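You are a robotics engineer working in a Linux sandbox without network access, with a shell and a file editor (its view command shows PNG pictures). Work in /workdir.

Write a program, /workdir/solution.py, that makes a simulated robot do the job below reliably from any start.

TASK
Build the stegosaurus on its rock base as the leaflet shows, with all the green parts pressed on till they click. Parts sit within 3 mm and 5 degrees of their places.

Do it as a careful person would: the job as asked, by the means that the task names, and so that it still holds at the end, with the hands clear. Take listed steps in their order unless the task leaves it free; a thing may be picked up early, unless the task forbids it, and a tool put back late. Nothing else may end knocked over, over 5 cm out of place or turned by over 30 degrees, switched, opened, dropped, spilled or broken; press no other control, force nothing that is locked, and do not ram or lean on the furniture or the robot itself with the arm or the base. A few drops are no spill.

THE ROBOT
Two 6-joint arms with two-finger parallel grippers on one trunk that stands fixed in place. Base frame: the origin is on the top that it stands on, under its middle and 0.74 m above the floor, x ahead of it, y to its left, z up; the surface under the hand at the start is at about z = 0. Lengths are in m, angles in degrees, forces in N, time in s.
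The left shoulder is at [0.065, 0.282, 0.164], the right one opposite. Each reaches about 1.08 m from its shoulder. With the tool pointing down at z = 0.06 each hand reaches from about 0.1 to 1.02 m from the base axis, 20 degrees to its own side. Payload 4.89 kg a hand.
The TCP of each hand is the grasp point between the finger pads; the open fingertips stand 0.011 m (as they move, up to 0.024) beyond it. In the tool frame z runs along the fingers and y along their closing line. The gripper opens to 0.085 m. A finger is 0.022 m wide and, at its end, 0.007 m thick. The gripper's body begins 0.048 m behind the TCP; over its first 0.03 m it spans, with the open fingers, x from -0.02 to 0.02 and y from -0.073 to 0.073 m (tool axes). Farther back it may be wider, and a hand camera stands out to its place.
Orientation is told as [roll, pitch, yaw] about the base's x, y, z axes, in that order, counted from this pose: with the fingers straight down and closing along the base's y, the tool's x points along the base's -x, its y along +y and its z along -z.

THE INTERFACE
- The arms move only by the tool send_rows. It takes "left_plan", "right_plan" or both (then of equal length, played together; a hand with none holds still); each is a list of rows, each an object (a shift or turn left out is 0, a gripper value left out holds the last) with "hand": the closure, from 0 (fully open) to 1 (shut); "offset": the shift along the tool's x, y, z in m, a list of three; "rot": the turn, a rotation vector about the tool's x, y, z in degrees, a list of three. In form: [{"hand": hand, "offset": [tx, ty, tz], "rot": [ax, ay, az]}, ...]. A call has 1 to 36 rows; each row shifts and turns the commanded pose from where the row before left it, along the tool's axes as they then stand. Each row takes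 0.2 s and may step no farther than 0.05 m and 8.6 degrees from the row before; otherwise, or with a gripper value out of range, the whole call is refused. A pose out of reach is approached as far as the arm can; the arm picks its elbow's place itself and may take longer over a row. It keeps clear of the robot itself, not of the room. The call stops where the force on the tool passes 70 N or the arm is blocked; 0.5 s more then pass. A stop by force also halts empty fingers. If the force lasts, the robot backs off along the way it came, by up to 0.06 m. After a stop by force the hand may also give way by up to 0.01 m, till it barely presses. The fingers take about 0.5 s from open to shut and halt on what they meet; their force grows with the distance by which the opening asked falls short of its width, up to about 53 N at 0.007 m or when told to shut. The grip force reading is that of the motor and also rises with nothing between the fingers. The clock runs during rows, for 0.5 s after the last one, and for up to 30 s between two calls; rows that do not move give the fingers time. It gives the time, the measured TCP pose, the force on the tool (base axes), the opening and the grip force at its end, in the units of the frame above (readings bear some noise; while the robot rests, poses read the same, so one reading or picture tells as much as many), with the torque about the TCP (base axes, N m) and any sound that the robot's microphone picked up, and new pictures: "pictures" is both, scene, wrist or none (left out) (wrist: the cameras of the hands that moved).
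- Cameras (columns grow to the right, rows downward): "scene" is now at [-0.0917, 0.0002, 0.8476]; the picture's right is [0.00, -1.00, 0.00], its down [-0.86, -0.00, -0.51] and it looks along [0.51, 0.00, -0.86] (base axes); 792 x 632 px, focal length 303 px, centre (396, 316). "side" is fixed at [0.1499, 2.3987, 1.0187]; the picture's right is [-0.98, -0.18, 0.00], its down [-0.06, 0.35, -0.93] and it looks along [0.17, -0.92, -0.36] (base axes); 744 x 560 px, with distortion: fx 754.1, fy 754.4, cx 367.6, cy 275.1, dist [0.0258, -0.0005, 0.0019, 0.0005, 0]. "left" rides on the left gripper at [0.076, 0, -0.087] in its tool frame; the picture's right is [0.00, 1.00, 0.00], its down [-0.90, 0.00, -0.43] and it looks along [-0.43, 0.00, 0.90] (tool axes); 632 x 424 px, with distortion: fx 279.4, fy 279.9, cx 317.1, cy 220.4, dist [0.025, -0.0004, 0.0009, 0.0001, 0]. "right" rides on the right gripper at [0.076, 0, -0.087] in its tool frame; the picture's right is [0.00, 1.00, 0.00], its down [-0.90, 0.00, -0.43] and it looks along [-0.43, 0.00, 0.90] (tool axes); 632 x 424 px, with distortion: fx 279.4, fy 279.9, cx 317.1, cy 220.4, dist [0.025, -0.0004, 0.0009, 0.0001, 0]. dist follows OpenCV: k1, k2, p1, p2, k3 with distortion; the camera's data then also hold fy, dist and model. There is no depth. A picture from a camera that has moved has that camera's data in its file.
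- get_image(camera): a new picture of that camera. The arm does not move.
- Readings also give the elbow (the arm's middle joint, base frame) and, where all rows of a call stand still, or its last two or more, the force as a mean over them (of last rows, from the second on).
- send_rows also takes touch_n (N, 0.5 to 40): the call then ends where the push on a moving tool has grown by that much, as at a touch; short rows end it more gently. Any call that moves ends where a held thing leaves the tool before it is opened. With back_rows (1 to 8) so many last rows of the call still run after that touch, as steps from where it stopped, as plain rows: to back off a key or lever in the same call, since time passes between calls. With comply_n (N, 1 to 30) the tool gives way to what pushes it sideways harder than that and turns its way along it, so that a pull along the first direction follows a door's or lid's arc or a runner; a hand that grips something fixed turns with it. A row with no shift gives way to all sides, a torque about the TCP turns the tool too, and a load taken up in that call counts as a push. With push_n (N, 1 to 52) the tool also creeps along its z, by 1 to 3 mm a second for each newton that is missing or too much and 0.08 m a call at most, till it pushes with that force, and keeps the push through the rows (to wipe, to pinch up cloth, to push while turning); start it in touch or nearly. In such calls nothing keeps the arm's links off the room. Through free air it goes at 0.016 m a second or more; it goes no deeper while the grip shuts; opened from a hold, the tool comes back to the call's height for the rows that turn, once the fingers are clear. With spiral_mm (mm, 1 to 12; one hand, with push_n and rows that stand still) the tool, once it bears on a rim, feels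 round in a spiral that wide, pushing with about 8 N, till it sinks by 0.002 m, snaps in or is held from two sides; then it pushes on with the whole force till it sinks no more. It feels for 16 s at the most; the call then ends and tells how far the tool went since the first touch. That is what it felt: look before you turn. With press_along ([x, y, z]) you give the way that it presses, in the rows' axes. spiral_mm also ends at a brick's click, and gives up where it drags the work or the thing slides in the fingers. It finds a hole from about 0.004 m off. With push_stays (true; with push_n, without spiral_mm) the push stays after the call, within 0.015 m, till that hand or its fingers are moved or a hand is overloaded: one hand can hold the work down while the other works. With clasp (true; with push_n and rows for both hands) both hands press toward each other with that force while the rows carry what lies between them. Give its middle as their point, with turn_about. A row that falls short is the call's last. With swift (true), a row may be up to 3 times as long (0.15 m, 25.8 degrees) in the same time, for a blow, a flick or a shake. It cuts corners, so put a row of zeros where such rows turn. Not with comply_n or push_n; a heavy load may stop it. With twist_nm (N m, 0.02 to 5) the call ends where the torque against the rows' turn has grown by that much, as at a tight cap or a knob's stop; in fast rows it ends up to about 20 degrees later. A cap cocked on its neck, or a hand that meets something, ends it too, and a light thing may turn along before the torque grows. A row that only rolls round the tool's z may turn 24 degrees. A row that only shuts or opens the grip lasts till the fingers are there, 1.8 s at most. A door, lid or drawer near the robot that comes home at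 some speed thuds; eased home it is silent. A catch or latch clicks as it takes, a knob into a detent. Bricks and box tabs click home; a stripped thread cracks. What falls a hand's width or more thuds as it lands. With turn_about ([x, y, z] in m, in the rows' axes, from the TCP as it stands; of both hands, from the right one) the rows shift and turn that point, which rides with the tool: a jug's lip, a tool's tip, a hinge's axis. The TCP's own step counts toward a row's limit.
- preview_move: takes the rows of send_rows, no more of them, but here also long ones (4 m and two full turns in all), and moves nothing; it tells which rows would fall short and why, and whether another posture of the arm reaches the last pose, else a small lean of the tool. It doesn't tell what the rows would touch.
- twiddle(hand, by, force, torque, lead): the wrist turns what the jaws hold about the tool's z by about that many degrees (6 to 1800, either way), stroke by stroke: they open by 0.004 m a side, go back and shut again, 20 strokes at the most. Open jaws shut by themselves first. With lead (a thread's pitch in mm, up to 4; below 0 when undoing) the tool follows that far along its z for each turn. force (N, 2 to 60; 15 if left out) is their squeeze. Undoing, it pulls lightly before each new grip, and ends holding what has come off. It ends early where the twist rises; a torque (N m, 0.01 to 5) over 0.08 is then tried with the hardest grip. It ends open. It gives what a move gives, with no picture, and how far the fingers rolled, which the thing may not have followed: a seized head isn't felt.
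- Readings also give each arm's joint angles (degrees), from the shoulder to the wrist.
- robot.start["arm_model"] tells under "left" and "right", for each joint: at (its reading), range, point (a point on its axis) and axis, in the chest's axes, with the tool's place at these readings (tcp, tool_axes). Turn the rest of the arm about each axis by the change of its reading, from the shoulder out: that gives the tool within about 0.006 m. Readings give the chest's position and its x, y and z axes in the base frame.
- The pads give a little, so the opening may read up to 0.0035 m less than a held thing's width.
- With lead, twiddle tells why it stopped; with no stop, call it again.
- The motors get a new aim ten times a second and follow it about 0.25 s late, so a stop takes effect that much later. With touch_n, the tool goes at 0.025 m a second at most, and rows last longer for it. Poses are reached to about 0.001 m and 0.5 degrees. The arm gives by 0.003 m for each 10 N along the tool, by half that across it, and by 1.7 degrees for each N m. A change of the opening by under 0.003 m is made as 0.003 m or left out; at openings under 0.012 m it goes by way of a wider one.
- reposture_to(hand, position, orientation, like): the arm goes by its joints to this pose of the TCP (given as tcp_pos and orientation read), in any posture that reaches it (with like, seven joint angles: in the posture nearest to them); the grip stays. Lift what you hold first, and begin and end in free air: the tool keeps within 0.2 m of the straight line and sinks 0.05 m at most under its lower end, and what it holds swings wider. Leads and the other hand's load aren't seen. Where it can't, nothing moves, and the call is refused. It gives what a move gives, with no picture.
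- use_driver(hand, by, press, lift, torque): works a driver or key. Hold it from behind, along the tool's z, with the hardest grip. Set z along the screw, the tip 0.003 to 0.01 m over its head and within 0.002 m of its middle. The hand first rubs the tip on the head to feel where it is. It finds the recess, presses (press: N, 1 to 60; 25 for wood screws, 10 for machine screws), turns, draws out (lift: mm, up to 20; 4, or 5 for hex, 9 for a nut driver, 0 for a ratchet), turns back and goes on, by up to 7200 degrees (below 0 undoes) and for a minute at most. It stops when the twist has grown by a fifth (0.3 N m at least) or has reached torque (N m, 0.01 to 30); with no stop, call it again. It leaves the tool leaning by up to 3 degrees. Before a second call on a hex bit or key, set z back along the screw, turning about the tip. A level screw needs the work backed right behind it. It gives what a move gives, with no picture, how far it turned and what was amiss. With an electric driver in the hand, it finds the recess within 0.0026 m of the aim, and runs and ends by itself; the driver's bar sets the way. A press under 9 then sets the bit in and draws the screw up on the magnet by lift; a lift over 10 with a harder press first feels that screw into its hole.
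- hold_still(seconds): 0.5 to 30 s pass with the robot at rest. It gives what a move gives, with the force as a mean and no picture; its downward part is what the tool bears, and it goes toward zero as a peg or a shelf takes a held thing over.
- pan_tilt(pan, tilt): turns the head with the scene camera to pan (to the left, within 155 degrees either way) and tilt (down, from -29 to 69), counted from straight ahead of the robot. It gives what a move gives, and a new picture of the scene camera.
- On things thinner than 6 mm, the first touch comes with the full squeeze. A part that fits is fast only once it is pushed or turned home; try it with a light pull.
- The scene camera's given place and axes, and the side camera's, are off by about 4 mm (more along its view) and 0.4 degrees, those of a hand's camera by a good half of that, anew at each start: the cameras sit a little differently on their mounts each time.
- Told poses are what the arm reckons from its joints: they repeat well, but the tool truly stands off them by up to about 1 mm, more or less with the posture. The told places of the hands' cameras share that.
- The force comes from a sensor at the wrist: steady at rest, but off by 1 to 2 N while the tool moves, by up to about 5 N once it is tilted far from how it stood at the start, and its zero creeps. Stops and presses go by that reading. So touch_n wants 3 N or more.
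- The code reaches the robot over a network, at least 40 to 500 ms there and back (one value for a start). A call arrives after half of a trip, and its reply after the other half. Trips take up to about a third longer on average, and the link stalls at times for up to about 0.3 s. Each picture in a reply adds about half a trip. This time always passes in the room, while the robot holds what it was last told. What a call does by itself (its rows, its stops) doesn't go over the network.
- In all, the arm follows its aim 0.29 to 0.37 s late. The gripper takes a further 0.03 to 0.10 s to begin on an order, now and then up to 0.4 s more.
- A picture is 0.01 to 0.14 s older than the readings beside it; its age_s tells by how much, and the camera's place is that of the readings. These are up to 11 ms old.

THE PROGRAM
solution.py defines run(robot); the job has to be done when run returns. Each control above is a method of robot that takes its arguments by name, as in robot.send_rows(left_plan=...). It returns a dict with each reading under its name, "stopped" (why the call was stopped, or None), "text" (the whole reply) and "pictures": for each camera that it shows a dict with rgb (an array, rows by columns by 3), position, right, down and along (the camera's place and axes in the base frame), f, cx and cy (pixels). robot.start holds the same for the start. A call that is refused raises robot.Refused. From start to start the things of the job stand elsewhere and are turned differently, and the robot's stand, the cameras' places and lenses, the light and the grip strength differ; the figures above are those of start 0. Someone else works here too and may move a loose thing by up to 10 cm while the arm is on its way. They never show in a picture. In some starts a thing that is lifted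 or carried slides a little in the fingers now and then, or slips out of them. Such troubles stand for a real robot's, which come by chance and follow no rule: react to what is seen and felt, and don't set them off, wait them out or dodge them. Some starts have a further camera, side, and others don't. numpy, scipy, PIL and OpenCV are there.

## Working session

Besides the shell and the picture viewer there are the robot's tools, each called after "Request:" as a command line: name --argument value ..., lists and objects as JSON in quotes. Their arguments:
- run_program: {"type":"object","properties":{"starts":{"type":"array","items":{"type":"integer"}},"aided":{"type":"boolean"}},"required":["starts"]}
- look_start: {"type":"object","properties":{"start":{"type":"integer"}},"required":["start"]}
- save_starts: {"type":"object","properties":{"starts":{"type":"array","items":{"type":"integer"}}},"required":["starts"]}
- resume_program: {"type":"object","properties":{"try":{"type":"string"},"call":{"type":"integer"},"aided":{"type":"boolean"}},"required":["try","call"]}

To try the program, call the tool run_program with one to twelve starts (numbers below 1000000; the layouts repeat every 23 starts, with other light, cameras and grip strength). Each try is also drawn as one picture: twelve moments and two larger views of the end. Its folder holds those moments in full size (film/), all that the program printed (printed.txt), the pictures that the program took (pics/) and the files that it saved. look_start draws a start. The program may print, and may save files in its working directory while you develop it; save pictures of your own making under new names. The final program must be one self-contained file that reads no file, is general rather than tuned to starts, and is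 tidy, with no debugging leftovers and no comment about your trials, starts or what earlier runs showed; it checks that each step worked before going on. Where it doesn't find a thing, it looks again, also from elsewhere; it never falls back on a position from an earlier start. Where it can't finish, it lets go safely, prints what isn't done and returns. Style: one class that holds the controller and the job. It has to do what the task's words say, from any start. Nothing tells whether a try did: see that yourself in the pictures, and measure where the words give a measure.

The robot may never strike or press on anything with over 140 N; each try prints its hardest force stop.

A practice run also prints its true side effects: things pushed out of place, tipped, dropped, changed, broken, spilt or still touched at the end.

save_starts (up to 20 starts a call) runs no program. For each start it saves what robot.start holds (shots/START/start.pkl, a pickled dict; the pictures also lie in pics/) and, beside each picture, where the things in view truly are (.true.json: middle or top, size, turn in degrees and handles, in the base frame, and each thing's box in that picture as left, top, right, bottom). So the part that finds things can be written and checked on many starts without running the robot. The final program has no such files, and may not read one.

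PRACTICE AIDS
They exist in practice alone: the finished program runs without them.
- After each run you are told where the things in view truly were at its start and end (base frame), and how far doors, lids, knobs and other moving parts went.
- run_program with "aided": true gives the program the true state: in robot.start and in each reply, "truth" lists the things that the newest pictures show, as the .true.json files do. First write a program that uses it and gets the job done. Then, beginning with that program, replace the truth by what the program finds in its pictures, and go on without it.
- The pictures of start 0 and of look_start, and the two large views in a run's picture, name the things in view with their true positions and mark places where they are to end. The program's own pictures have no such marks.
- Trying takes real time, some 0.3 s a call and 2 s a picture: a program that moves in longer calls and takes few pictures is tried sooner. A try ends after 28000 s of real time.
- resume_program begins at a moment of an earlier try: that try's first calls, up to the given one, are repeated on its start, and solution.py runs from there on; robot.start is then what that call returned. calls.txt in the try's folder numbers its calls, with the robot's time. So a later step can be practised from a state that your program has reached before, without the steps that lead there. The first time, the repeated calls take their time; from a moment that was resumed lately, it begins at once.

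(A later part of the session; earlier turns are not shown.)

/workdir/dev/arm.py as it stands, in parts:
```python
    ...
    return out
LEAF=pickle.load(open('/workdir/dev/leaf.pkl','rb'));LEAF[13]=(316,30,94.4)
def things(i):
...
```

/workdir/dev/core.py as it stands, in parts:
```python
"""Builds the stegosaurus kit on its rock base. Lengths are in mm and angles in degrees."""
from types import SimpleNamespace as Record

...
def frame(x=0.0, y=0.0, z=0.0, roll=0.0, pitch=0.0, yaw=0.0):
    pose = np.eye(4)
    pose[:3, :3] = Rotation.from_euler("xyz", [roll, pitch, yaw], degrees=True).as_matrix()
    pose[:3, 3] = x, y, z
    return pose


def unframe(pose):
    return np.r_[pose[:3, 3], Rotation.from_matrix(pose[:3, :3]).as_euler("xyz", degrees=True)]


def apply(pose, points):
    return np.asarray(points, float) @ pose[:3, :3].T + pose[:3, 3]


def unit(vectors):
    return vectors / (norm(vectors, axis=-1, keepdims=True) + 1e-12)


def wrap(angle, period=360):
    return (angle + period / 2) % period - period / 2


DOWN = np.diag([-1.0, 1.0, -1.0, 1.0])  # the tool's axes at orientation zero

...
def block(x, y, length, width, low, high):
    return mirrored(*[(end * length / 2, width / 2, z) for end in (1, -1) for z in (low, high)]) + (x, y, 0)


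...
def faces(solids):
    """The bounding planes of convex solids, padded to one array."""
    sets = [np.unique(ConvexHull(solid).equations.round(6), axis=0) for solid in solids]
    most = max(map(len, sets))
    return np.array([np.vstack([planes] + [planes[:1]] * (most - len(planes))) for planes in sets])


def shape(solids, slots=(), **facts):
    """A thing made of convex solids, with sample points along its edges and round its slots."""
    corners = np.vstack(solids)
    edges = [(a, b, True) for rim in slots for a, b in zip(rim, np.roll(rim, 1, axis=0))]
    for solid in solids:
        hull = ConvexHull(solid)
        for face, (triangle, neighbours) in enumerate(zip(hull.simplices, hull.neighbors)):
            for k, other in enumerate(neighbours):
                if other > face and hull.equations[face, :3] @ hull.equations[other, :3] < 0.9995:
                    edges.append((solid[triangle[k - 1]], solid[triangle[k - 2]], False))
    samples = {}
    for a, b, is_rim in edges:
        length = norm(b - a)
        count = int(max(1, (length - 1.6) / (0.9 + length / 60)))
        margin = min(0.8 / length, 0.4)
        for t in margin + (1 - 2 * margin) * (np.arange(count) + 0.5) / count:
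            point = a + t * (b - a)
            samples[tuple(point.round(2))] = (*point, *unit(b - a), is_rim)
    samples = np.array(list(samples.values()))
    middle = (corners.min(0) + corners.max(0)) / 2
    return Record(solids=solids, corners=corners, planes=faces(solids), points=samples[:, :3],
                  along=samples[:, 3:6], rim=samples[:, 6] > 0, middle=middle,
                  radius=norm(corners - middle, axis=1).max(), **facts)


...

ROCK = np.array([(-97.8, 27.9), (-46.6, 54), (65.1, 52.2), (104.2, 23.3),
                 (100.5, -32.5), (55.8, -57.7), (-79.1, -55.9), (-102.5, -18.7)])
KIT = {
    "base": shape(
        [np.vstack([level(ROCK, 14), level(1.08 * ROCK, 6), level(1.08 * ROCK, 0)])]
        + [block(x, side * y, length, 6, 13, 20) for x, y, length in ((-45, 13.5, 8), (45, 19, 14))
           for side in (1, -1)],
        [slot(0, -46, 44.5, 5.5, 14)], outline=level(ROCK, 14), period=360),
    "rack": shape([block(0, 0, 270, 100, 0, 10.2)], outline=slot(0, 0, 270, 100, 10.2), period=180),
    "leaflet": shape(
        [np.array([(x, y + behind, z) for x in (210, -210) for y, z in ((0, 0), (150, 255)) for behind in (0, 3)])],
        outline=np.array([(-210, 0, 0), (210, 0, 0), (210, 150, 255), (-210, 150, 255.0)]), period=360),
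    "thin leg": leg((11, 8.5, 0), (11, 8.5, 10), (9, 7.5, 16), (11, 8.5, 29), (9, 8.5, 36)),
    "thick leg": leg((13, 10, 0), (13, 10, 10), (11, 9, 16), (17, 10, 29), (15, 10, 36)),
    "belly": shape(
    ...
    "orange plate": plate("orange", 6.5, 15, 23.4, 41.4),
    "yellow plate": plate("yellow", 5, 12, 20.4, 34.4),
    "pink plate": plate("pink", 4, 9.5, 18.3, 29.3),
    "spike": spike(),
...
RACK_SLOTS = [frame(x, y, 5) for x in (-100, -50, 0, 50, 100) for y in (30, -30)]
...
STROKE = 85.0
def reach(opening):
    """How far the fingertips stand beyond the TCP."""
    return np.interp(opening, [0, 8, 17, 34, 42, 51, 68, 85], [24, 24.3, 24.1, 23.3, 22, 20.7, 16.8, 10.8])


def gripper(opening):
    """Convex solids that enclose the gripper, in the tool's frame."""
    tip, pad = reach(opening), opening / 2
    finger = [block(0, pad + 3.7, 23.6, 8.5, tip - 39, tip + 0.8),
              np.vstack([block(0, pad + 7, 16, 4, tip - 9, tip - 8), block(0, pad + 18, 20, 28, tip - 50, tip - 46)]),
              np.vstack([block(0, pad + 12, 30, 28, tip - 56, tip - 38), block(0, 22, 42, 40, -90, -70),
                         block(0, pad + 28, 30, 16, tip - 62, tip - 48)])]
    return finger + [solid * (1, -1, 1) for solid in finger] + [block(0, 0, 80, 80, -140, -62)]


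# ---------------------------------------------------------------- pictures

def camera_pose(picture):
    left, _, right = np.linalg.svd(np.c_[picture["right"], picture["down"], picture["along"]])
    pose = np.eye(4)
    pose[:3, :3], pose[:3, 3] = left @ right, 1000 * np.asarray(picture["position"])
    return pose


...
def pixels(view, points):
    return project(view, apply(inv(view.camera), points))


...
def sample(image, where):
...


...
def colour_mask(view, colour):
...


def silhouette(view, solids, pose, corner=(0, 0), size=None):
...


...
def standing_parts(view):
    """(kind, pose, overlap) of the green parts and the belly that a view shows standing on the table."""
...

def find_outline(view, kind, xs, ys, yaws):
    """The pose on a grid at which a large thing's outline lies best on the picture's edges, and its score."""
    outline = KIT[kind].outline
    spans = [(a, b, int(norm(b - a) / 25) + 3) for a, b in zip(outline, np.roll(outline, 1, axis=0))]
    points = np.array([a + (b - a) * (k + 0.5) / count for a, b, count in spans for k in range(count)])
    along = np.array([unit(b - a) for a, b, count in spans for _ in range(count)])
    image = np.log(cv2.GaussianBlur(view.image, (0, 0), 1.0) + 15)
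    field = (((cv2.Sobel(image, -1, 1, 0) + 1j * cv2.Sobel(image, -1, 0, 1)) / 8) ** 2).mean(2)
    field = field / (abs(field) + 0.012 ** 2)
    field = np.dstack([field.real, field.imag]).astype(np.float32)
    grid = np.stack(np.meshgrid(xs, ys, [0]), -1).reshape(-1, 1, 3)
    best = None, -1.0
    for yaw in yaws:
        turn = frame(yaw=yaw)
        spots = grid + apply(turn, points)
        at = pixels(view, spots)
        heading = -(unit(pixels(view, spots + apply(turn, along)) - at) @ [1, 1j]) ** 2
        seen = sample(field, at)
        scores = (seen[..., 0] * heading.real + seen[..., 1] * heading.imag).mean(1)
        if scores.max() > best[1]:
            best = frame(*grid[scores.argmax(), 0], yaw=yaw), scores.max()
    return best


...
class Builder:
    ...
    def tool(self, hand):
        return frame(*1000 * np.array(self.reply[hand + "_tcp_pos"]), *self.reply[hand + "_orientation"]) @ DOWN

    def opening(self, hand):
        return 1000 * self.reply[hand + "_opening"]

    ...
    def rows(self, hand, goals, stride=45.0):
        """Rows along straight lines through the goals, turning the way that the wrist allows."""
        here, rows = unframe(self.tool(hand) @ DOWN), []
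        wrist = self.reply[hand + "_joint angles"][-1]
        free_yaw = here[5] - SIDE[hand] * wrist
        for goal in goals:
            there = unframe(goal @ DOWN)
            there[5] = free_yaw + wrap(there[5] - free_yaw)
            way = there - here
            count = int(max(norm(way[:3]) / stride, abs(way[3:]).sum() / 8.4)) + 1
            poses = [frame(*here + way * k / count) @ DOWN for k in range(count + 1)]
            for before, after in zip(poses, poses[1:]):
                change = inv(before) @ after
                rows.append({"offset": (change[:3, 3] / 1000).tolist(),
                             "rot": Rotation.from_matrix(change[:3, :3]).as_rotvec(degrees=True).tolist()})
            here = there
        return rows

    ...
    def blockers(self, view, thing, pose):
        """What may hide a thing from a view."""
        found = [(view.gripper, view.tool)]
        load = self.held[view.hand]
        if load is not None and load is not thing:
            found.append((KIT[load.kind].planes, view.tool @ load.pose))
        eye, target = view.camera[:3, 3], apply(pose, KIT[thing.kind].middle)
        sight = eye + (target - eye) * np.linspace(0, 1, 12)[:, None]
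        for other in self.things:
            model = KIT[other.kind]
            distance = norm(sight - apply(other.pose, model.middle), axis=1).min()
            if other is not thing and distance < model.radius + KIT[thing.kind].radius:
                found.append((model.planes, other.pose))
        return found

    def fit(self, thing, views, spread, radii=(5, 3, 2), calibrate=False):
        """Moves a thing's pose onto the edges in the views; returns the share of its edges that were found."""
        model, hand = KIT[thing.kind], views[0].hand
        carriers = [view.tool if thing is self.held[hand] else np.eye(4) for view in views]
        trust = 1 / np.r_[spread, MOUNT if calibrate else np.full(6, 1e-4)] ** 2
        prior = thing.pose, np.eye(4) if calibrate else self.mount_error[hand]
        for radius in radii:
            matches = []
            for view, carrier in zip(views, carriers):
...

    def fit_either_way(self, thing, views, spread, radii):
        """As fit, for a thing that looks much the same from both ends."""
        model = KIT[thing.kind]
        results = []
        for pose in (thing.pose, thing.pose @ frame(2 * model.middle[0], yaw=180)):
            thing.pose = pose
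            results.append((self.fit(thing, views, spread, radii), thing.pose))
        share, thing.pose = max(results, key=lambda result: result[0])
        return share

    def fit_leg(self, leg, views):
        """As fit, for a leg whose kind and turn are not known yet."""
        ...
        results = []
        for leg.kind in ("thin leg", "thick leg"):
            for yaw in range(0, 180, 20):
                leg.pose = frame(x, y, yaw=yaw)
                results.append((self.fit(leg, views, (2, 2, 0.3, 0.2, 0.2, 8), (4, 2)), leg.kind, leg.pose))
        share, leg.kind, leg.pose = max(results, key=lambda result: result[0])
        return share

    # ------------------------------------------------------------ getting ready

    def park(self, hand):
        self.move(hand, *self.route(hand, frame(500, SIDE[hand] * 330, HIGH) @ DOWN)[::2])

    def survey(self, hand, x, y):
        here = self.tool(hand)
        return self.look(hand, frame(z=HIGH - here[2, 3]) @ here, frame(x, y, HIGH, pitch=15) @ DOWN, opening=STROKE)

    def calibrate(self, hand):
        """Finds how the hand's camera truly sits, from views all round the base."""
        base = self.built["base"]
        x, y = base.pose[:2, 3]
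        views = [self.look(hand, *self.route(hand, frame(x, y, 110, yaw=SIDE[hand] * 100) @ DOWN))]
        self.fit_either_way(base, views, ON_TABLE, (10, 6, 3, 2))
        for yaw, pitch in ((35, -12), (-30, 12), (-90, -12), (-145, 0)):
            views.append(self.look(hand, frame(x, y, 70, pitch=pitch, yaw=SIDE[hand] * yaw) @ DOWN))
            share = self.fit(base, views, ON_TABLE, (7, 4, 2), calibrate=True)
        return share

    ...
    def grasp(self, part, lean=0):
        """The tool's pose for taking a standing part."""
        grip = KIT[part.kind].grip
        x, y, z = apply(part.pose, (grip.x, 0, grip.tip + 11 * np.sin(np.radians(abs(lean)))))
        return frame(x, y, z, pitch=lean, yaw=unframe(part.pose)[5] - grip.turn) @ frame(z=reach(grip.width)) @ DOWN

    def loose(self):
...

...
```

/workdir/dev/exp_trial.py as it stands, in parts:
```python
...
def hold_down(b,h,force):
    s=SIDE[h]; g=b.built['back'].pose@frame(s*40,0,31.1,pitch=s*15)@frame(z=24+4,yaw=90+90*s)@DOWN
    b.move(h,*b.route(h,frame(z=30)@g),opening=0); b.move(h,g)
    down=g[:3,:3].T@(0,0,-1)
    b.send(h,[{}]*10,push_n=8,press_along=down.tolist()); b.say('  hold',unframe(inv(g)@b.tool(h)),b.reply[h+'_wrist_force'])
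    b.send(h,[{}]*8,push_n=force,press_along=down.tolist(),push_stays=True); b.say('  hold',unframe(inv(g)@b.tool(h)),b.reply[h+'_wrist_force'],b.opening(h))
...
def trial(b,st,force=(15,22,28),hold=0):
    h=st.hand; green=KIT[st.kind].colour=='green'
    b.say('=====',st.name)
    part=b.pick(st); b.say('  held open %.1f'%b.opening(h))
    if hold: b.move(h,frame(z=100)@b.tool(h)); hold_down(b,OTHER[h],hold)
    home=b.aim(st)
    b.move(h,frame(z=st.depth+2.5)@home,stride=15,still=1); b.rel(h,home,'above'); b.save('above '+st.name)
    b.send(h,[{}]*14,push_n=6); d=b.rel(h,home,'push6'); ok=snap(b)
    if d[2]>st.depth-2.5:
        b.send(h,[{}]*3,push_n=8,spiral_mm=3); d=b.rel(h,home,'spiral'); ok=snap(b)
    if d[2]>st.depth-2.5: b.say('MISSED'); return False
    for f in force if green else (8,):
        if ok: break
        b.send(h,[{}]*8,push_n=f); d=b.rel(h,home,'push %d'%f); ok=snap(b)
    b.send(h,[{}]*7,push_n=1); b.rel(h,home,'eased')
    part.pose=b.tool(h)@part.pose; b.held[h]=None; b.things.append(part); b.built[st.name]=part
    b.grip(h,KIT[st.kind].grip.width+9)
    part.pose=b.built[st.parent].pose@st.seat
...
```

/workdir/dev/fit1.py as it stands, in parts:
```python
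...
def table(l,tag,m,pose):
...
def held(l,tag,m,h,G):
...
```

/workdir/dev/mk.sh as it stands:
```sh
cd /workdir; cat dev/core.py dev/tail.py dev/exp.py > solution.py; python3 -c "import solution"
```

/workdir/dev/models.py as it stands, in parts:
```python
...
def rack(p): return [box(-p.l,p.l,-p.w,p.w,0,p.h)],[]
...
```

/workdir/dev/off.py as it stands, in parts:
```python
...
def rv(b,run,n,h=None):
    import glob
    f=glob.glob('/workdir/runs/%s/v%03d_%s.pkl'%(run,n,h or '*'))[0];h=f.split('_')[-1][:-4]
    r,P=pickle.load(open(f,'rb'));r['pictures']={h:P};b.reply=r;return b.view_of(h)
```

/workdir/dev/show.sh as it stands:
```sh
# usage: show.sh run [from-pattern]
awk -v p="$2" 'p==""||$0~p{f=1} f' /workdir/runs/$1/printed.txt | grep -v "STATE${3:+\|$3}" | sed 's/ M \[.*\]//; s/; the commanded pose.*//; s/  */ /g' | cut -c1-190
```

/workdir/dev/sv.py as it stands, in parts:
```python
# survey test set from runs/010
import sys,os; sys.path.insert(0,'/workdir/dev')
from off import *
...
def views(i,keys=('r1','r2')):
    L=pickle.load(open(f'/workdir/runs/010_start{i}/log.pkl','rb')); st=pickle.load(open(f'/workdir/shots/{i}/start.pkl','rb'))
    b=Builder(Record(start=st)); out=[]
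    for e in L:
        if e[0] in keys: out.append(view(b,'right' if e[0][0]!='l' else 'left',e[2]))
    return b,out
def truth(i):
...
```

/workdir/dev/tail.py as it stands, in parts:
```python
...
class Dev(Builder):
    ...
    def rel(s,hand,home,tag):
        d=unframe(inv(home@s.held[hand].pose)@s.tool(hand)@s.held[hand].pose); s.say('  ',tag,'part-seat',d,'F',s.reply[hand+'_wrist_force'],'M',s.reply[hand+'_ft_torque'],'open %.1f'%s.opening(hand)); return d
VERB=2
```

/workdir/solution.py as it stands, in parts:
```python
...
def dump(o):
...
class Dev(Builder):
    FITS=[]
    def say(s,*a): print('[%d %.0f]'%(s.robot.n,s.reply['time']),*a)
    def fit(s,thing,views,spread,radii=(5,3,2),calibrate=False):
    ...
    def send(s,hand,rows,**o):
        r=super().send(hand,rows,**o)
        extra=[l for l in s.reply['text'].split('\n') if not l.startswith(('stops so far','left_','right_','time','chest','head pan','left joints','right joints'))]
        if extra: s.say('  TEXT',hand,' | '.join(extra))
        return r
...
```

```bash
cd /workdir && sh dev/show.sh 017_start5 "" "  fit\|eased\|above\|held open" | sed 's/part-seat//; s/the left tool went since the first touch//' | cut -c1-130 | head -70
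```

```text
[199 494] ===== head
[201 502] TEXT right right hand out of reach, approached as far as the arm can: row 9 (row 9: the arm would meet the robot's body;
[202 506] TEXT right right hand out of reach, approached as far as the arm can: row 6 (row 6: the arm would meet the robot's body;
[208 516] hold [ 1.65 -0.25 6.04 -0.21 -0.13 0.09] [-0.7, -0.3, 7.5]
[209 519] hold [ 1.72 -0.12 6.12 -0.01 -0.43 0.09] [-8.6, 4.5, 44.7] 0.0
[214 531] push6  [ 0.93 1.13 -18.58 0.29 -0.1 0.42] F [0.9, 0.3, 0.7] open 0.0
[215 534] push 15  [ 1.33 0.64 -59.28 0.2 -0.11 0.38] F [0.3, 0.5, 0.7] open 0.0
[216 536] push 22  [ 2.24 0.97 -104.95 0.2 -0.21 0.38] F [-1.6, 0.3, 8.9] open 0.0
[217 539] push 28  [ 3.14 0.51 -105.33 0.12 -0.71 0.45] F [-7.2, 0.9, 29.2] open 0.0
[221 547] RESULT [-1.04 0.07 -2.86 -0.01 -0.13 1.58]
[224 552] top 8 [ 0.14 -0.47 -12.49] [-2.6, -1.1, 11.5] [-7.3, 3.4, 44.6]
[225 555] top 20 [ 0.13 -0.7 -12.59] [-5.8, -1.6, 21.9] [-7.0, 3.3, 44.0]
[226 558] top 30 [ 0.09 -0.78 -12.79] [-5.4, -2.4, 30.6] [-7.3, 3.2, 44.3]
[227 560] top 40 [ -0.28 -1.03 -13.1 ] [-7.1, -0.3, 39.8] [-7.0, 2.5, 44.4]
[228 563] top 50 [ -0.65 -1.73 -14.41] [-7.8, -3.0, 48.1] [-6.0, 0.8, 46.0]
[230 566] holder [-6.7, 3.6, 44.9]
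[231 569] let up [0.5, -0.6, -0.6] [461.1 -20.7 168. -0.3 -15.4 -62. ]
[236 589] steady [-0.01 -0.23 -0.54 0.04 0.05 -0.07] [1.7, 1.3, 0.3] 18.0 [-8.9, 27.8, 0.0, 99.5, 86.8, 50.6, -143.5]
[236 589] ===== front orange plate
[246 616] push6  [-0.18 0.09 0.72 0.08 0.26 0.06] F [-1.1, -1.4, 4.7] open 5.2
[247 619] push 8  [-0.29 -0. 0.72 0.08 0.36 0.06] F [-1.7, -0.8, 8.8] open 5.2
[251 626] RESULT [-0.26 -0.09 0.15 -0.05 0.17 0.52]
[251 626] ===== red plate
[261 655] push6  [-0.73 -0.03 -0.2 0.01 0.29 0.17] F [-0.4, 0.5, 5.1] open 4.8
[262 657] push 8  [-0.67 -0.15 -0.2 0.11 0.39 0.17] F [-0.7, -1.5, 7.1] open 4.8
[266 665] RESULT [ 0.04 -0.16 0.51 0.03 0.18 0.07]
[266 665] ===== hind orange plate
[276 693] push6  [-0.02 -0.16 -0.54 0.25 0.01 -0.03] F [-0.9, 0.5, 5.5] open 4.8
[277 696] push 8  [-0.15 -0.2 -0.53 0.25 0.01 -0.03] F [-1.5, 1.0, 7.9] open 4.8
[281 703] RESULT [ 0.07 -0.34 0.49 -0.06 -0.05 0.03]
[281 703] ===== pink neck plate
[291 732] push6  [-0.98 0.33 -0.74 0.2 0.22 0.12] F [-0.6, 0.3, 6.4] open 4.8
[292 735] push 8  [-0.62 0.34 -0.74 0.1 0.42 0.12] F [0.5, -1.4, 8.1] open 4.8
[296 742] RESULT [-0.54 0.02 -0.36 0.11 0.4 -0.82]
[296 742] ===== yellow neck plate
[306 771] push6  [-0.7 0.03 1.21 0.1 0.1 0.08] F [1.5, -3.1, 0.9] open 4.8
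[307 774] push 8  [-0.8 -0.21 -1.19 -0. 0.1 0.08] F [-0.1, -0.7, 7.5] open 4.8
[311 781] RESULT [-0.04 -0.33 0.15 0. -0.03 -0.45]
[311 781] ===== yellow tail plate
[321 809] push6  [0.74 0.06 8.08 0.18 0.07 0.15] F [-1.4, 0.5, 5.5] open 4.8
[322 813] TEXT left : [-0.0003, -0.0013, -0.0095] | stopped in row 3 (left hand): it sank and bears again, or is held from two sid
[322 813] spiral  [-0.85 0.62 -1.41 -0.02 0.77 0.16] F [-0.1, 0.4, 1.4] open 4.8
[323 816] push 8  [-1.18 0.54 -1.4 -0.02 0.87 0.16] F [-1.9, 1.5, 9.7] open 4.8
[327 823] RESULT [ 0.09 0. 0.1 0.23 -0.14 -0.14]
[327 823] ===== pink tail plate
[337 852] push6  [-0.83 -0.36 -0.51 -0.19 0.09 0.22] F [-1.1, 0.3, 5.7] open 4.8
[338 855] push 8  [-0.88 -0.34 -0.61 -0.09 0.29 0.22] F [-2.1, -0.4, 10.0] open 4.8
[342 862] RESULT [ 0.59 -0.05 0.43 0.37 0.11 -0.31]
[342 862] ===== inner spike
[352 892] push6  [ 0.32 0.06 10.08 0.24 0.29 0.3 ] F [-1.5, 1.1, 5.6] open 4.8
[353 895] TEXT left : [-0.0001, 0.0007, -0.0098] | stopped in row 3 (left hand): it sank and bears again, or is held from two side
[353 895] spiral  [ 0.58 -0.07 0.27 0.24 0.39 0.3 ] F [0.1, -0.6, 1.5] open 4.8
[354 898] push 8  [ 0.49 -0.24 -0.03 0.24 0.39 0.3 ] F [-1.5, 0.7, 8.1] open 4.8
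[358 905] RESULT [ 0.07 0.1 0.42 -0.12 -0.23 0.26]
[358 905] ===== outer spike
[368 934] push6  [-0.56 -0.04 0.73 0.14 0.12 0.22] F [-0.2, 0.1, 5.9] open 4.8
[369 936] push 8  [-0.63 -0.08 0.53 0.14 0.02 0.32] F [-0.7, 1.0, 7.9] open 4.8
[373 944] RESULT [ 0.28 -0.13 0.11 -0.16 -0. -0.68]
```

View /workdir/runs/017_start5/film.png

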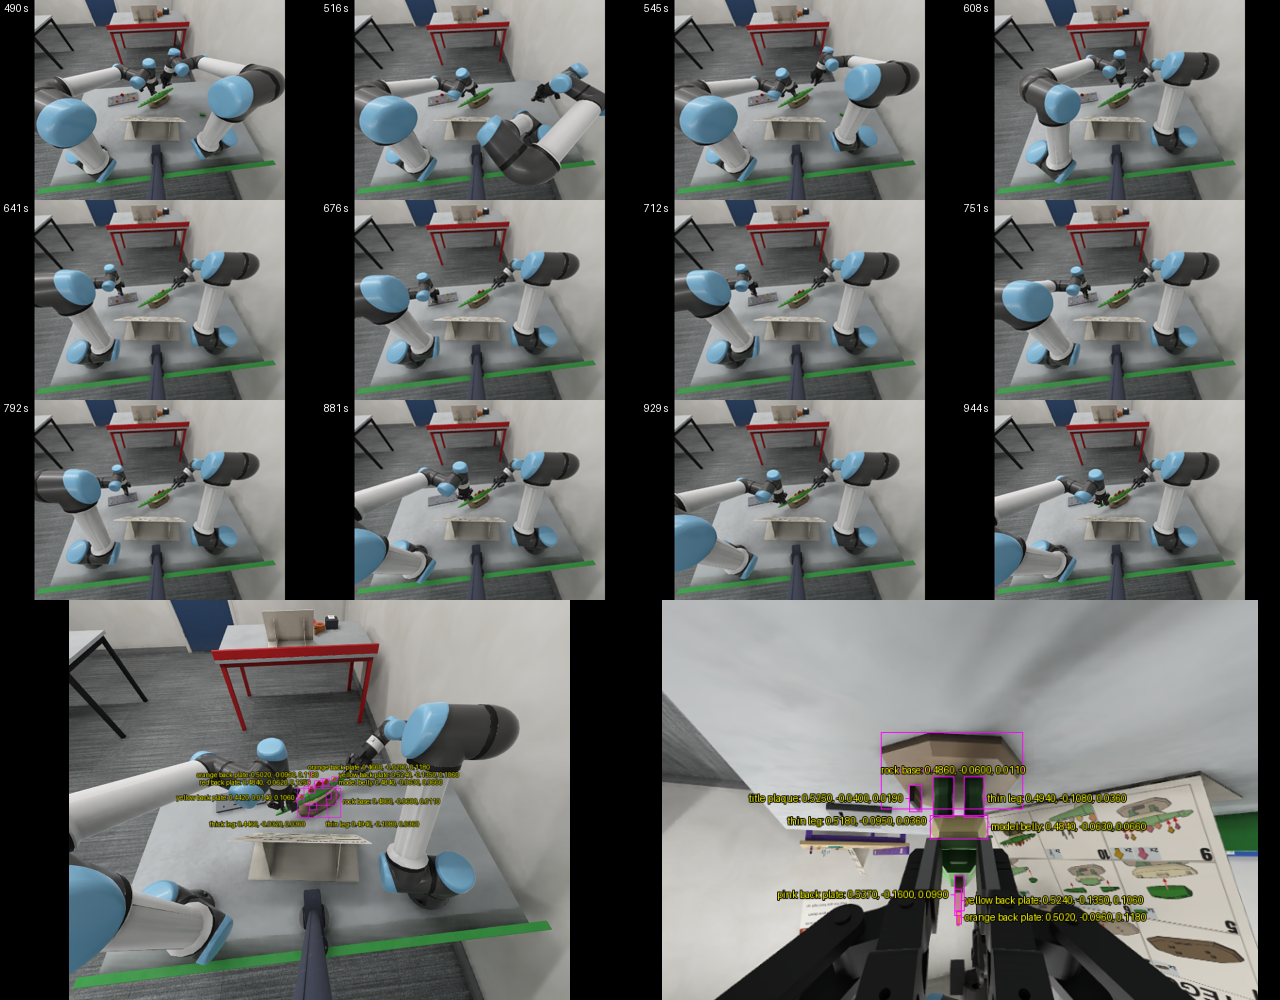

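```bash
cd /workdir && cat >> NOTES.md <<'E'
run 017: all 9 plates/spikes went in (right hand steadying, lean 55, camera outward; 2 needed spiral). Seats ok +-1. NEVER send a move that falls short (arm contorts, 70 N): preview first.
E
cp dev/core.py dev/core_v1.py && python3 - <<'E'
s=open('dev/core.py').read()
head=s[:s.index('def find_outline(')]
head=head.replace('''def gripper(opening):''','''CAMERA = block(70, 0, 60, 60, -120, -68)


def gripper(opening):''')
head=head.replace('''def shape(solids''','''def outside(planes, points):
    """How far the nearest of the points lies outside convex solids."""
    return (np.tensordot(points, planes[..., :3], (1, 2)) + planes[..., 3]).max(2).min()


def shape(solids''')
head=head.replace('''DOWN = np.diag''','''def upright(pose):
    x, y, z, _, _, yaw = unframe(pose)
    return frame(x, y, z, yaw=yaw)


DOWN = np.diag''')
head=head.replace('''    "leaflet": shape(
        [np.array([(x, y + behind, z) for x in (210, -210) for y, z in ((0, 0), (150, 255)) for behind in (0, 3)])],
        outline=np.array([(-210, 0, 0), (210, 0, 0), (210, 150, 255), (-210, 150, 255.0)]), period=360),''','''    "leaflet": shape([apply(BOARD, block(0, 1.5, 420, 3, 0, 297))],
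                     outline=apply(BOARD, [(-210, 0, 0), (210, 0, 0), (210, 0, 297), (-210, 0, 297)]), period=360),''')
head=head.replace('''ROCK = np.array(''','''BOARD = frame(roll=-30.5)  # the leaflet leans back on its stand
ROCK = np.array(''')
head=head.replace('''# ---------------------------------------------------------------- pictures
''','''def arm_spheres(start, hand, goal):
    """Spheres (x, y, z, radius) that cover an arm with its tool at a pose."""
    model, chest = start["arm_model"][hand], 1000 * np.array(start["chest position"])
    joints = [(1000 * np.array(point) + chest, np.array(axis))
              for point, axis in zip(model["point"], model["axis"]) if any(axis)]
    rest = frame(*1000 * np.array(model["tcp"]) + chest)
    rest[:3, :3] = np.transpose(model["tool_axes"])
    angles = np.zeros(len(joints))
    for _ in range(40):
        chain, points, axes = np.eye(4), [], []
        for (point, axis), angle in zip(joints, angles):
            points.append(apply(chain, point))
            axes.append(chain[:3, :3] @ axis)
            turn = np.eye(4)
            turn[:3, :3] = Rotation.from_rotvec(axis * angle).as_matrix()
            chain = chain @ frame(*point) @ turn @ frame(*-point)
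        tool, points, axes = chain @ rest, np.array(points), np.array(axes)
        error = np.r_[(goal - tool)[:3, 3], 300 * Rotation.from_matrix((goal @ inv(tool))[:3, :3]).as_rotvec()]
        if norm(error) < 1:
            break
        jacobian = np.c_[np.cross(axes, tool[:3, 3] - points), 300 * axes]
        change = np.linalg.solve(jacobian @ jacobian.T + 100 * np.eye(len(joints)), jacobian @ error)
        angles += change * min(1, 0.4 / abs(change).max())
    elbow = points[2] + axes[1] * ((points[1] - points[2]) @ axes[1])
    links = [(points[0], points[1], 62), (points[1], elbow, 50), (points[2], points[3], 45),
             (points[3], points[4], 45), (points[4], points[5], 45), (points[5], apply(tool, (0, 0, -60)), 45)]
    return np.vstack([np.linspace([*a, radius], [*b, radius], 15) for a, b, radius in links])


def leaflet_gap(pose, spheres):
    local = apply(inv(pose @ BOARD), spheres[:, :3])
    return (norm(local - local.clip([-210, 0, 0], [210, 3, 297]), axis=1) - spheres[:, 3]).min()


# ---------------------------------------------------------------- pictures
''')
open('dev/head.py','w').write(head)
E
cat > dev/body.py <<'E'
def find_outline(views, kind, xs, ys, yaws):
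    """The pose on a grid at which a large thing's outline lies best on the pictures' edges."""
    outline = KIT[kind].outline
    spans = [(a, b, int(norm(b - a) / 30) + 3) for a, b in zip(outline, np.roll(outline, 1, axis=0))]
    points = np.array([a + (b - a) * (k + 0.5) / count for a, b, count in spans for k in range(count)])
    along = np.array([unit(b - a) for a, b, count in spans for _ in range(count)])
    grid = np.stack(np.meshgrid(xs, ys, [0]), -1).reshape(-1, 1, 3)
    scores = np.zeros((len(yaws), len(grid)))
    for view in views:
        image = np.log(cv2.GaussianBlur(view.image, (0, 0), 1.0) + 15)
        field = (((cv2.Sobel(image, -1, 1, 0) + 1j * cv2.Sobel(image, -1, 0, 1)) / 8) ** 2).mean(2)
        field = field / (abs(field) + 0.012 ** 2)
        field = np.dstack([field.real, field.imag]).astype(np.float32)
        for score, yaw in zip(scores, yaws):
            turn = frame(yaw=yaw)
            spots = grid + apply(turn, points)
            at = pixels(view, spots)
            heading = -(unit(pixels(view, spots + apply(turn, along)) - at) @ [1, 1j]) ** 2
            seen = sample(field, at)
            score += (seen[..., 0] * heading.real + seen[..., 1] * heading.imag).mean(1)
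    turn, spot = np.unravel_index(scores.argmax(), scores.shape)
    return frame(*grid[spot, 0], yaw=yaws[turn])


def middle(thing):
    return apply(thing.pose, KIT[thing.kind].middle)


# ---------------------------------------------------------------- the job

def step(name, kind, hand, parent, x, y, z, depth, aid=None):
    return Record(name=name, kind=kind, hand=hand, parent=parent, seat=frame(x, y, z), depth=depth, aid=aid)


# The leaflet's steps: what goes where on what, how deep it sinks in, and how the other hand keeps the
# model from tipping meanwhile (by pressing on its back with so many newtons, or by holding its head).
STEPS = [
    step("plaque", "plaque", "left", "base", 0, -46, 6, 8),
    step("first front leg", "thin leg", "right", "base", -45, -13.5, 14, 6),
    step("second front leg", "thin leg", "right", "base", -45, 13.5, 14, 6),
    step("first hind leg", "thick leg", "right", "base", 45, -19, 14, 6),
    step("second hind leg", "thick leg", "right", "base", 45, 19, 14, 6),
    step("belly", "belly", "right", "base", 0, 0, 50, 7),
    step("back", "back", "right", "belly", 0, 0, 24, 6),
    step("neck", "neck", "right", "belly", -71, 0, 24, 6, 25),
    step("tail", "tail", "left", "belly", 71, 0, 24, 6, 25),
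    step("head", "head", "right", "neck", -73, 0, 5, 6, 50),
    step("front orange plate", "orange plate", "left", "back", -38, 0, 23, 10, "head"),
    step("red plate", "red plate", "left", "back", 0, 0, 27, 10, "head"),
    step("hind orange plate", "orange plate", "left", "back", 38, 0, 23, 10, "head"),
    step("pink neck plate", "pink plate", "left", "neck", -40, 0, 10, 10, "head"),
    step("yellow neck plate", "yellow plate", "left", "neck", -12, 0, 14, 10, "head"),
    step("yellow tail plate", "yellow plate", "left", "tail", 16, 0, 14, 10, "head"),
    step("pink tail plate", "pink plate", "left", "tail", 46, 0, 11.5, 10, "head"),
    step("inner spike", "spike", "left", "tail", 76, 0, 9, 10, "head"),
    step("outer spike", "spike", "left", "tail", 104, 0, 6.5, 10, "head"),
]
SIDE = {"left": 1, "right": -1}
OTHER = {"left": "right", "right": "left"}
HIGH = 320.0  # the height of the TCP for looking over the table and for waiting
LOOKOUTS = ((470, 240), (570, 300), (420, 380), (560, 120), (600, 440))  # ahead, and to the hand's own side
AREAS = {"base": ((360, 660), (-230, 150)), "rack": ((380, 680), (80, 480))}
SEEN = 0.5  # the share of a thing's edges that must be found where its pose puts them

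# How far a pose may be off, along and about a thing's axes, before it is fitted to pictures.
ON_TABLE = (5, 5, 0.5, 0.2, 0.2, 8)
ON_MODEL = (1.5, 1.5, 0.8, 0.3, 0.3, 1.5)
IN_HAND = (1.5, 1.5, 0.5, 1.5, 1.5, 2)
MOUNT = (3, 3, 3, 0.4, 0.4, 0.4)


class Builder:
    """The controller of both arms, and the job. A step that goes wrong raises RuntimeError."""

    def __init__(self, robot):
        self.robot = robot
        self.start = self.reply = robot.start
        self.mount = {hand: inv(self.tool(hand)) @ camera_pose(robot.start["pictures"][hand]) for hand in SIDE}
        self.mount_error = {hand: np.eye(4) for hand in SIDE}
        self.tint = {}
        self.loose = []
        self.built = {}
        self.rack = self.leaflet = None
        self.held = {hand: None for hand in SIDE}
        self.aid = {hand: None for hand in SIDE}
        self.clicked = False

    def things(self):
        return [*self.loose, *self.built.values(), *([self.rack] if self.rack else [])]

    def forget(self, part):
        self.loose = [thing for thing in self.loose if thing is not part]

    # ------------------------------------------------------------ moving

    def tool(self, hand):
        return frame(*1000 * np.array(self.reply[hand + "_tcp_pos"]), *self.reply[hand + "_orientation"]) @ DOWN

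    def opening(self, hand):
        return 1000 * self.reply[hand + "_opening"]

    def send(self, hand, rows, **options):
        """Plays rows; returns whether they were ended by the touch or the fit that they felt for."""
        for first in range(0, len(rows), 36):
            chunk = {k: v for k, v in options.items() if k != "pictures" or first + 36 >= len(rows)}
            self.reply = self.robot.send_rows(**{hand + "_plan": rows[first:first + 36]}, **chunk)
            self.clicked |= "snap" in self.reply["text"]
            if "out of reach" in self.reply["text"]:
                raise RuntimeError(f"the {hand} hand fell short")
            if self.reply["stopped"]:
                if "touch_n" in options or "spiral_mm" in options:
                    return True
                raise RuntimeError(self.reply["stopped"])
        return False

    def rows(self, hand, goals, stride=45.0, swing=8.4):
        """Rows along straight lines through the goals, turning the way that the wrist allows."""
        here, rows = unframe(self.tool(hand) @ DOWN), []
        free_yaw = here[5] - SIDE[hand] * self.reply[hand + "_joint angles"][-1]
        for goal in goals:
            there = unframe(goal @ DOWN)
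            there[5] = free_yaw + wrap(there[5] - free_yaw)
            way = there - here
            if abs(way).max() < 0.01:
                continue
            count = int(max(norm(way[:3]) / stride, abs(way[3:]).sum() / swing)) + 1
            poses = [frame(*here + way * k / count) @ DOWN for k in range(count + 1)]
            for before, after in zip(poses, poses[1:]):
                change = inv(before) @ after
                rows.append({"offset": (change[:3, 3] / 1000).tolist(),
                             "rot": Rotation.from_matrix(change[:3, :3]).as_rotvec(degrees=True).tolist()})
            here = there
        return rows

    def reaches(self, hand, *goals):
        reply = self.robot.preview_move(**{hand + "_plan": self.rows(hand, goals, 150, 35) or [{}]})
        return "short" not in reply["text"]

    def move(self, hand, *goals, opening=None, stride=45.0, still=0, **options):
        if len(goals) > 1 and not self.reaches(hand, *goals):
            raise RuntimeError(f"a place is out of the {hand} hand's reach")
        rows = self.rows(hand, goals, stride) + [{} for _ in range(still)] or [{}]
        if opening is not None:
            rows[0]["hand"] = float(np.clip(1 - opening / STROKE, 0, 1))
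        return self.send(hand, rows, **options)

    def grip(self, hand, opening):
        self.move(hand, opening=opening, still=2)

    def rise(self, hand, height, **options):
        self.move(hand, frame(z=height) @ self.tool(hand), stride=12, **options)

    def push(self, hand, force, seconds, **options):
        """Presses straight down, however the tool leans."""
        down = (-self.tool(hand)[2, :3]).tolist()
        self.send(hand, [{} for _ in range(round(5 * seconds))], push_n=force, press_along=down, **options)

    def flying_height(self, hand, *poses):
        """The least height of the TCP at which the hand and its load clear what stands along a path."""
        load = self.held[hand]
        hanging = np.array([(0, 0, 25.0)]) if load is None else apply(load.pose, KIT[load.kind].corners)
        below = max(-(hanging @ pose[2, :3]).min() for pose in poses)
        path = np.vstack([np.linspace(a[:2, 3], b[:2, 3], 12) for a, b in zip(poses, poses[1:])])
        top = 56.0
        for thing in self.things():
            points = apply(thing.pose, KIT[thing.kind].points[::4])
            near = norm(points[:, None, :2] - path, axis=2).min(1) < max(60, norm(hanging[:, :2], axis=1).max() + 25)
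            top = points[near, 2].max(initial=top)
        return top + below + 12

    def route(self, hand, goal):
        """The way to a pose: up, round the leaflet, over all else that stands, and down."""
        here = self.tool(hand)
        front = apply(self.leaflet.pose, KIT["leaflet"].corners)[:, 0].max() + 70
        path = [here, goal]
        if norm((goal - here)[:2, 3]) > 90:
            path[1:1] = [frame(max(0, front - pose[0, 3])) @ pose for pose in path]
        height = self.flying_height(hand, *path)
        heights = np.maximum(height, [here[2, 3]] * (len(path) // 2) + [goal[2, 3]] * (len(path) // 2))
        return [frame(z=z - pose[2, 3]) @ pose for z, pose in zip(heights, path)] + [goal]

    def clearance(self, tool, opening, *ignored):
        """The gap between the hand at a pose and the things around it."""
        planes = faces(gripper(opening) + [CAMERA])
        return min(outside(planes, apply(inv(tool) @ thing.pose, KIT[thing.kind].points))
                   for thing in self.things() + [self.leaflet] if all(thing is not other for other in ignored))

    def park(self, hand):
        goal = frame(500, SIDE[hand] * 330, HIGH) @ DOWN
        if norm((goal - self.tool(hand))[:3, 3]) > 10:
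            self.move(hand, *self.route(hand, goal))

    # ------------------------------------------------------------ seeing

    def view_of(self, name):
        picture = self.reply["pictures"][name]
        image = cv2.GaussianBlur(picture["rgb"].astype(np.float32), (0, 0), 0.6)
        if name not in self.tint:
            self.tint[name] = np.median(((image + 4) / (image[..., 1:2] + 4)).reshape(-1, 3), axis=0)
        view = Record(hand=name, image=image, grey=self.tint[name] * np.median(image[:260, :, 1] + 4),
                      camera=camera_pose(picture), focal=np.array([picture["f"], picture.get("fy", picture["f"])]),
                      centre=np.array([picture["cx"], picture["cy"]]) - 0.5,
                      dist=picture.get("dist", np.zeros(5)))
        if name in SIDE:
            view.tool = self.tool(name)
            view.told = view.tool @ self.mount[name]
            view.camera = view.told @ self.mount_error[name]
            view.gripper = faces(gripper(self.opening(name)))
        return view

    def look(self, hand, *goals, opening=None):
        self.move(hand, *goals, opening=opening, still=2, pictures="wrist")
        return self.view_of(hand)

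    def survey(self, hand, x, y):
        goal = frame(x, SIDE[hand] * y, HIGH, pitch=15) @ DOWN
        return self.look(hand, *self.route(hand, goal), opening=None if self.held[hand] else STROKE)

    def blockers(self, view, thing, pose):
        """What may hide a thing from a view."""
        found = [(view.gripper, view.tool)]
        load = self.held[view.hand]
        if load is not None and load is not thing:
            found.append((KIT[load.kind].planes, view.tool @ load.pose))
        eye, target = view.camera[:3, 3], apply(pose, KIT[thing.kind].middle)
        sight = eye + (target - eye) * np.linspace(0, 1, 12)[:, None]
        for other in self.things():
            model = KIT[other.kind]
            if other is not thing and norm(sight - middle(other), axis=1).min() < model.radius + KIT[thing.kind].radius:
                found.append((model.planes, other.pose))
        return found

@@FIT@@
    def take_stock(self, view):
        """Notes the loose parts that a view shows standing on the table."""
        covered = np.any([silhouette(view, KIT[thing.kind].solids, thing.pose) for thing in self.built.values()], 0)
        for kind, pose, _ in standing_parts(view):
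            part = Record(kind=kind, pose=pose)
            column, row = pixels(view, middle(part)).astype(int).clip(0, np.array(covered.shape[::-1]) - 1)
            if covered[row, column]:
                continue
            known = [thing for thing in self.loose if norm(middle(thing) - middle(part)) < 22]
            part.range = norm(middle(part) - view.camera[:3, 3])
            if any(thing.range < part.range and norm(middle(thing) - middle(part)) < 6 for thing in known):
                continue
            for thing in known:
                self.forget(thing)
            if "leg" in kind:
                part.share = self.fit_leg(part, [view])
            else:
                part.share = self.fit_either_way(part, [view], ON_TABLE, (5, 3, 2))
            self.loose.append(part)

    def locate(self, hand, thing, view=None):
        """Finds the base or the rack afresh, from high up."""
        xs, ys = (np.arange(*limits, 5) for limits in AREAS[thing.kind])
        for lookout in LOOKOUTS:
            view = view or self.survey(hand, *lookout)
            thing.pose = find_outline([view], thing.kind, xs, ys, range(0, KIT[thing.kind].period, 4))
            if thing.kind == "base":
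                self.follow(thing)
            if self.fit(thing, [view], ON_TABLE) > 0.4:
                return
            view = None
        raise RuntimeError(f"the {thing.kind} is not to be seen")

    def follow(self, part):
        """Moves all that is built along with one part whose pose has been measured."""
        x, y, _, _, _, yaw = unframe(upright(part.pose) @ inv(part.place))
        for other in self.built.values():
            if other is not part:
                other.pose = frame(x, y, yaw=yaw) @ other.place

    def measure_model(self, name, views):
        """Fits a part of the model to the views; returns whether it was found about where it was."""
        part = self.built[name]
        before = part.pose
        if self.fit(part, views, ON_MODEL, (8, 4, 2)) < SEEN:
            part.pose = before
            return False
        self.follow(part)
        return True

    def find_model(self, hand):
        self.locate(hand, self.built["base"])
        self.follow(self.built["base"])

    # ------------------------------------------------------------ getting ready

    def prepare(self):
        views = [self.view_of("scene")]
        self.leaflet = Record(kind="leaflet", pose=find_outline(
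            views, "leaflet", np.arange(200, 400, 5), np.arange(-200, 200, 8), range(70, 112, 2)))
        views += [self.survey(hand, *LOOKOUTS[0]) for hand in SIDE]
        x, y, _, _, _, yaw = unframe(self.leaflet.pose)
        self.leaflet.pose = self.leaflet.home = find_outline(
            views, "leaflet", x + np.arange(-12, 13, 2), y + np.arange(-90, 91, 3), yaw + np.arange(-3, 3.1, 0.5))
        self.rack = Record(kind="rack", pose=np.eye(4))
        self.built["base"] = Record(kind="base", pose=np.eye(4), place=np.eye(4))
        self.locate("left", self.rack, views[1])
        self.locate("right", self.built["base"], views[2])
        for view in views[1:] + [self.survey("right", *LOOKOUTS[1])]:
            self.take_stock(view)
        self.make_room()
        for hand in ("right", "left"):
            self.park(OTHER[hand])
            self.calibrate(hand)

    def calibrate(self, hand):
        """Finds how the hand's camera truly sits, from views all round the base."""
        base = self.built["base"]
        for _ in range(3):
            x, y = base.pose[:2, 3]
            views = [self.look(hand, *self.route(hand, frame(x, y, 110, yaw=SIDE[hand] * 100) @ DOWN))]
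            if self.fit_either_way(base, views, ON_TABLE, (10, 6, 3, 2)) > SEEN:
                for yaw, pitch in ((35, -12), (-30, 12), (-90, -12), (-145, 0)):
                    views.append(self.look(hand, frame(x, y, 75, pitch=pitch, yaw=SIDE[hand] * yaw) @ DOWN))
                    self.fit(base, views, ON_TABLE, (7, 4, 2), calibrate=True)
                if all(self.fit(Record(**vars(base)), [view], MOUNT, (2,), still=base) > SEEN for view in views):
                    return
            self.mount_error[hand] = np.eye(4)
            self.find_model(hand)
        raise RuntimeError(f"the {hand} camera could not be calibrated")

    def working_poses(self):
        """(hand, pose) for the places that the job takes the hands to."""
        base = self.built["base"].pose
        spots = [("left" if part.kind == "tail" else "right", *middle(part)[:2], 27) for part in self.loose]
        spots += [("left", *(self.rack.pose @ place)[:2, 3], 40) for place in RACK_SLOTS]
        for side in (1, -1):
            spots += [("right", *apply(base, (x, side * 40, z))) for x, z in ((45, 55), (-45, 55), (-144, 100))]
            spots += [("left", *apply(base, (x, side * 46, z))) for x, z in ((0, 45), (-111, 120), (175, 110))]
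        return [(hand, frame(x, y, z) @ DOWN) for hand, x, y, z in spots]

    def make_room(self):
        """Slides the leaflet's stand aside if it is in the way of an arm."""
        spheres = np.vstack([arm_spheres(self.start, hand, pose) for hand, pose in self.working_poses()])
        home = self.leaflet.home
        if leaflet_gap(home, spheres) > 15:
            return
        points = np.vstack([apply(thing.pose, KIT[thing.kind].points) for thing in self.things()])
        options = []
        for along in range(-160, 161, 10):
            for back in (0, 15, -15, 30, -30):
                shift = np.array([along, back, 0])
                swept = faces([np.vstack([block(0, 90, 420, 180, -1, 60) + end for end in (0, shift)])])
                room = min(leaflet_gap(home @ frame(*shift), spheres), 2 * outside(swept, apply(inv(home), points)))
                options.append((min(room, 25) - 0.03 * norm(shift) - 0.05 * abs(back), along, back))
        _, along, back = max(options)
        self.slide_leaflet(home @ frame(along, back))

    def slide_leaflet(self, goal):
        """Takes the leaflet by its top edge and slides it, with its stand, to a pose."""
        hand = "left" if self.leaflet.home[1, 3] < 0 else "right"
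        side = SIDE[hand]
        for each in SIDE:
            self.park(each)
        for along, lean in ((110, 30), (150, 30), (110, 45), (180, 20), (180, 40)):
            grip = BOARD @ frame(side * along, 1.5, 300, pitch=side * lean) @ frame(yaw=90 - 90 * side) @ DOWN
            first, last = self.leaflet.pose @ grip, goal @ grip
            before, after = first @ frame(z=-70), last @ frame(z=-70)
            ahead = frame(420 - before[0, 3], z=30) @ before
            if self.reaches(hand, ahead, before, first, last, after):
                break
        else:
            raise RuntimeError("the leaflet is out of reach")
        self.move(hand, ahead, before, opening=60)
        if self.move(hand, first, stride=10, touch_n=5):
            self.move(hand, before, ahead)
            raise RuntimeError("the leaflet's edge is not where it was seen")
        self.grip(hand, 0)
        self.move(hand, last, stride=6)
        self.leaflet.pose = goal
        self.grip(hand, 60)
        self.move(hand, after, frame(420 - after[0, 3], z=30) @ after)
        self.park(hand)

    # ------------------------------------------------------------ taking a part

    def find_on_table(self, hand, kind):
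        """A standing part of a kind, and a view of it from close by."""
        for lookout in (None, *LOOKOUTS):
            if lookout:
                self.take_stock(self.survey(hand, *lookout))
            for _ in range(4):
                guesses = [thing for thing in self.loose if thing.kind == kind
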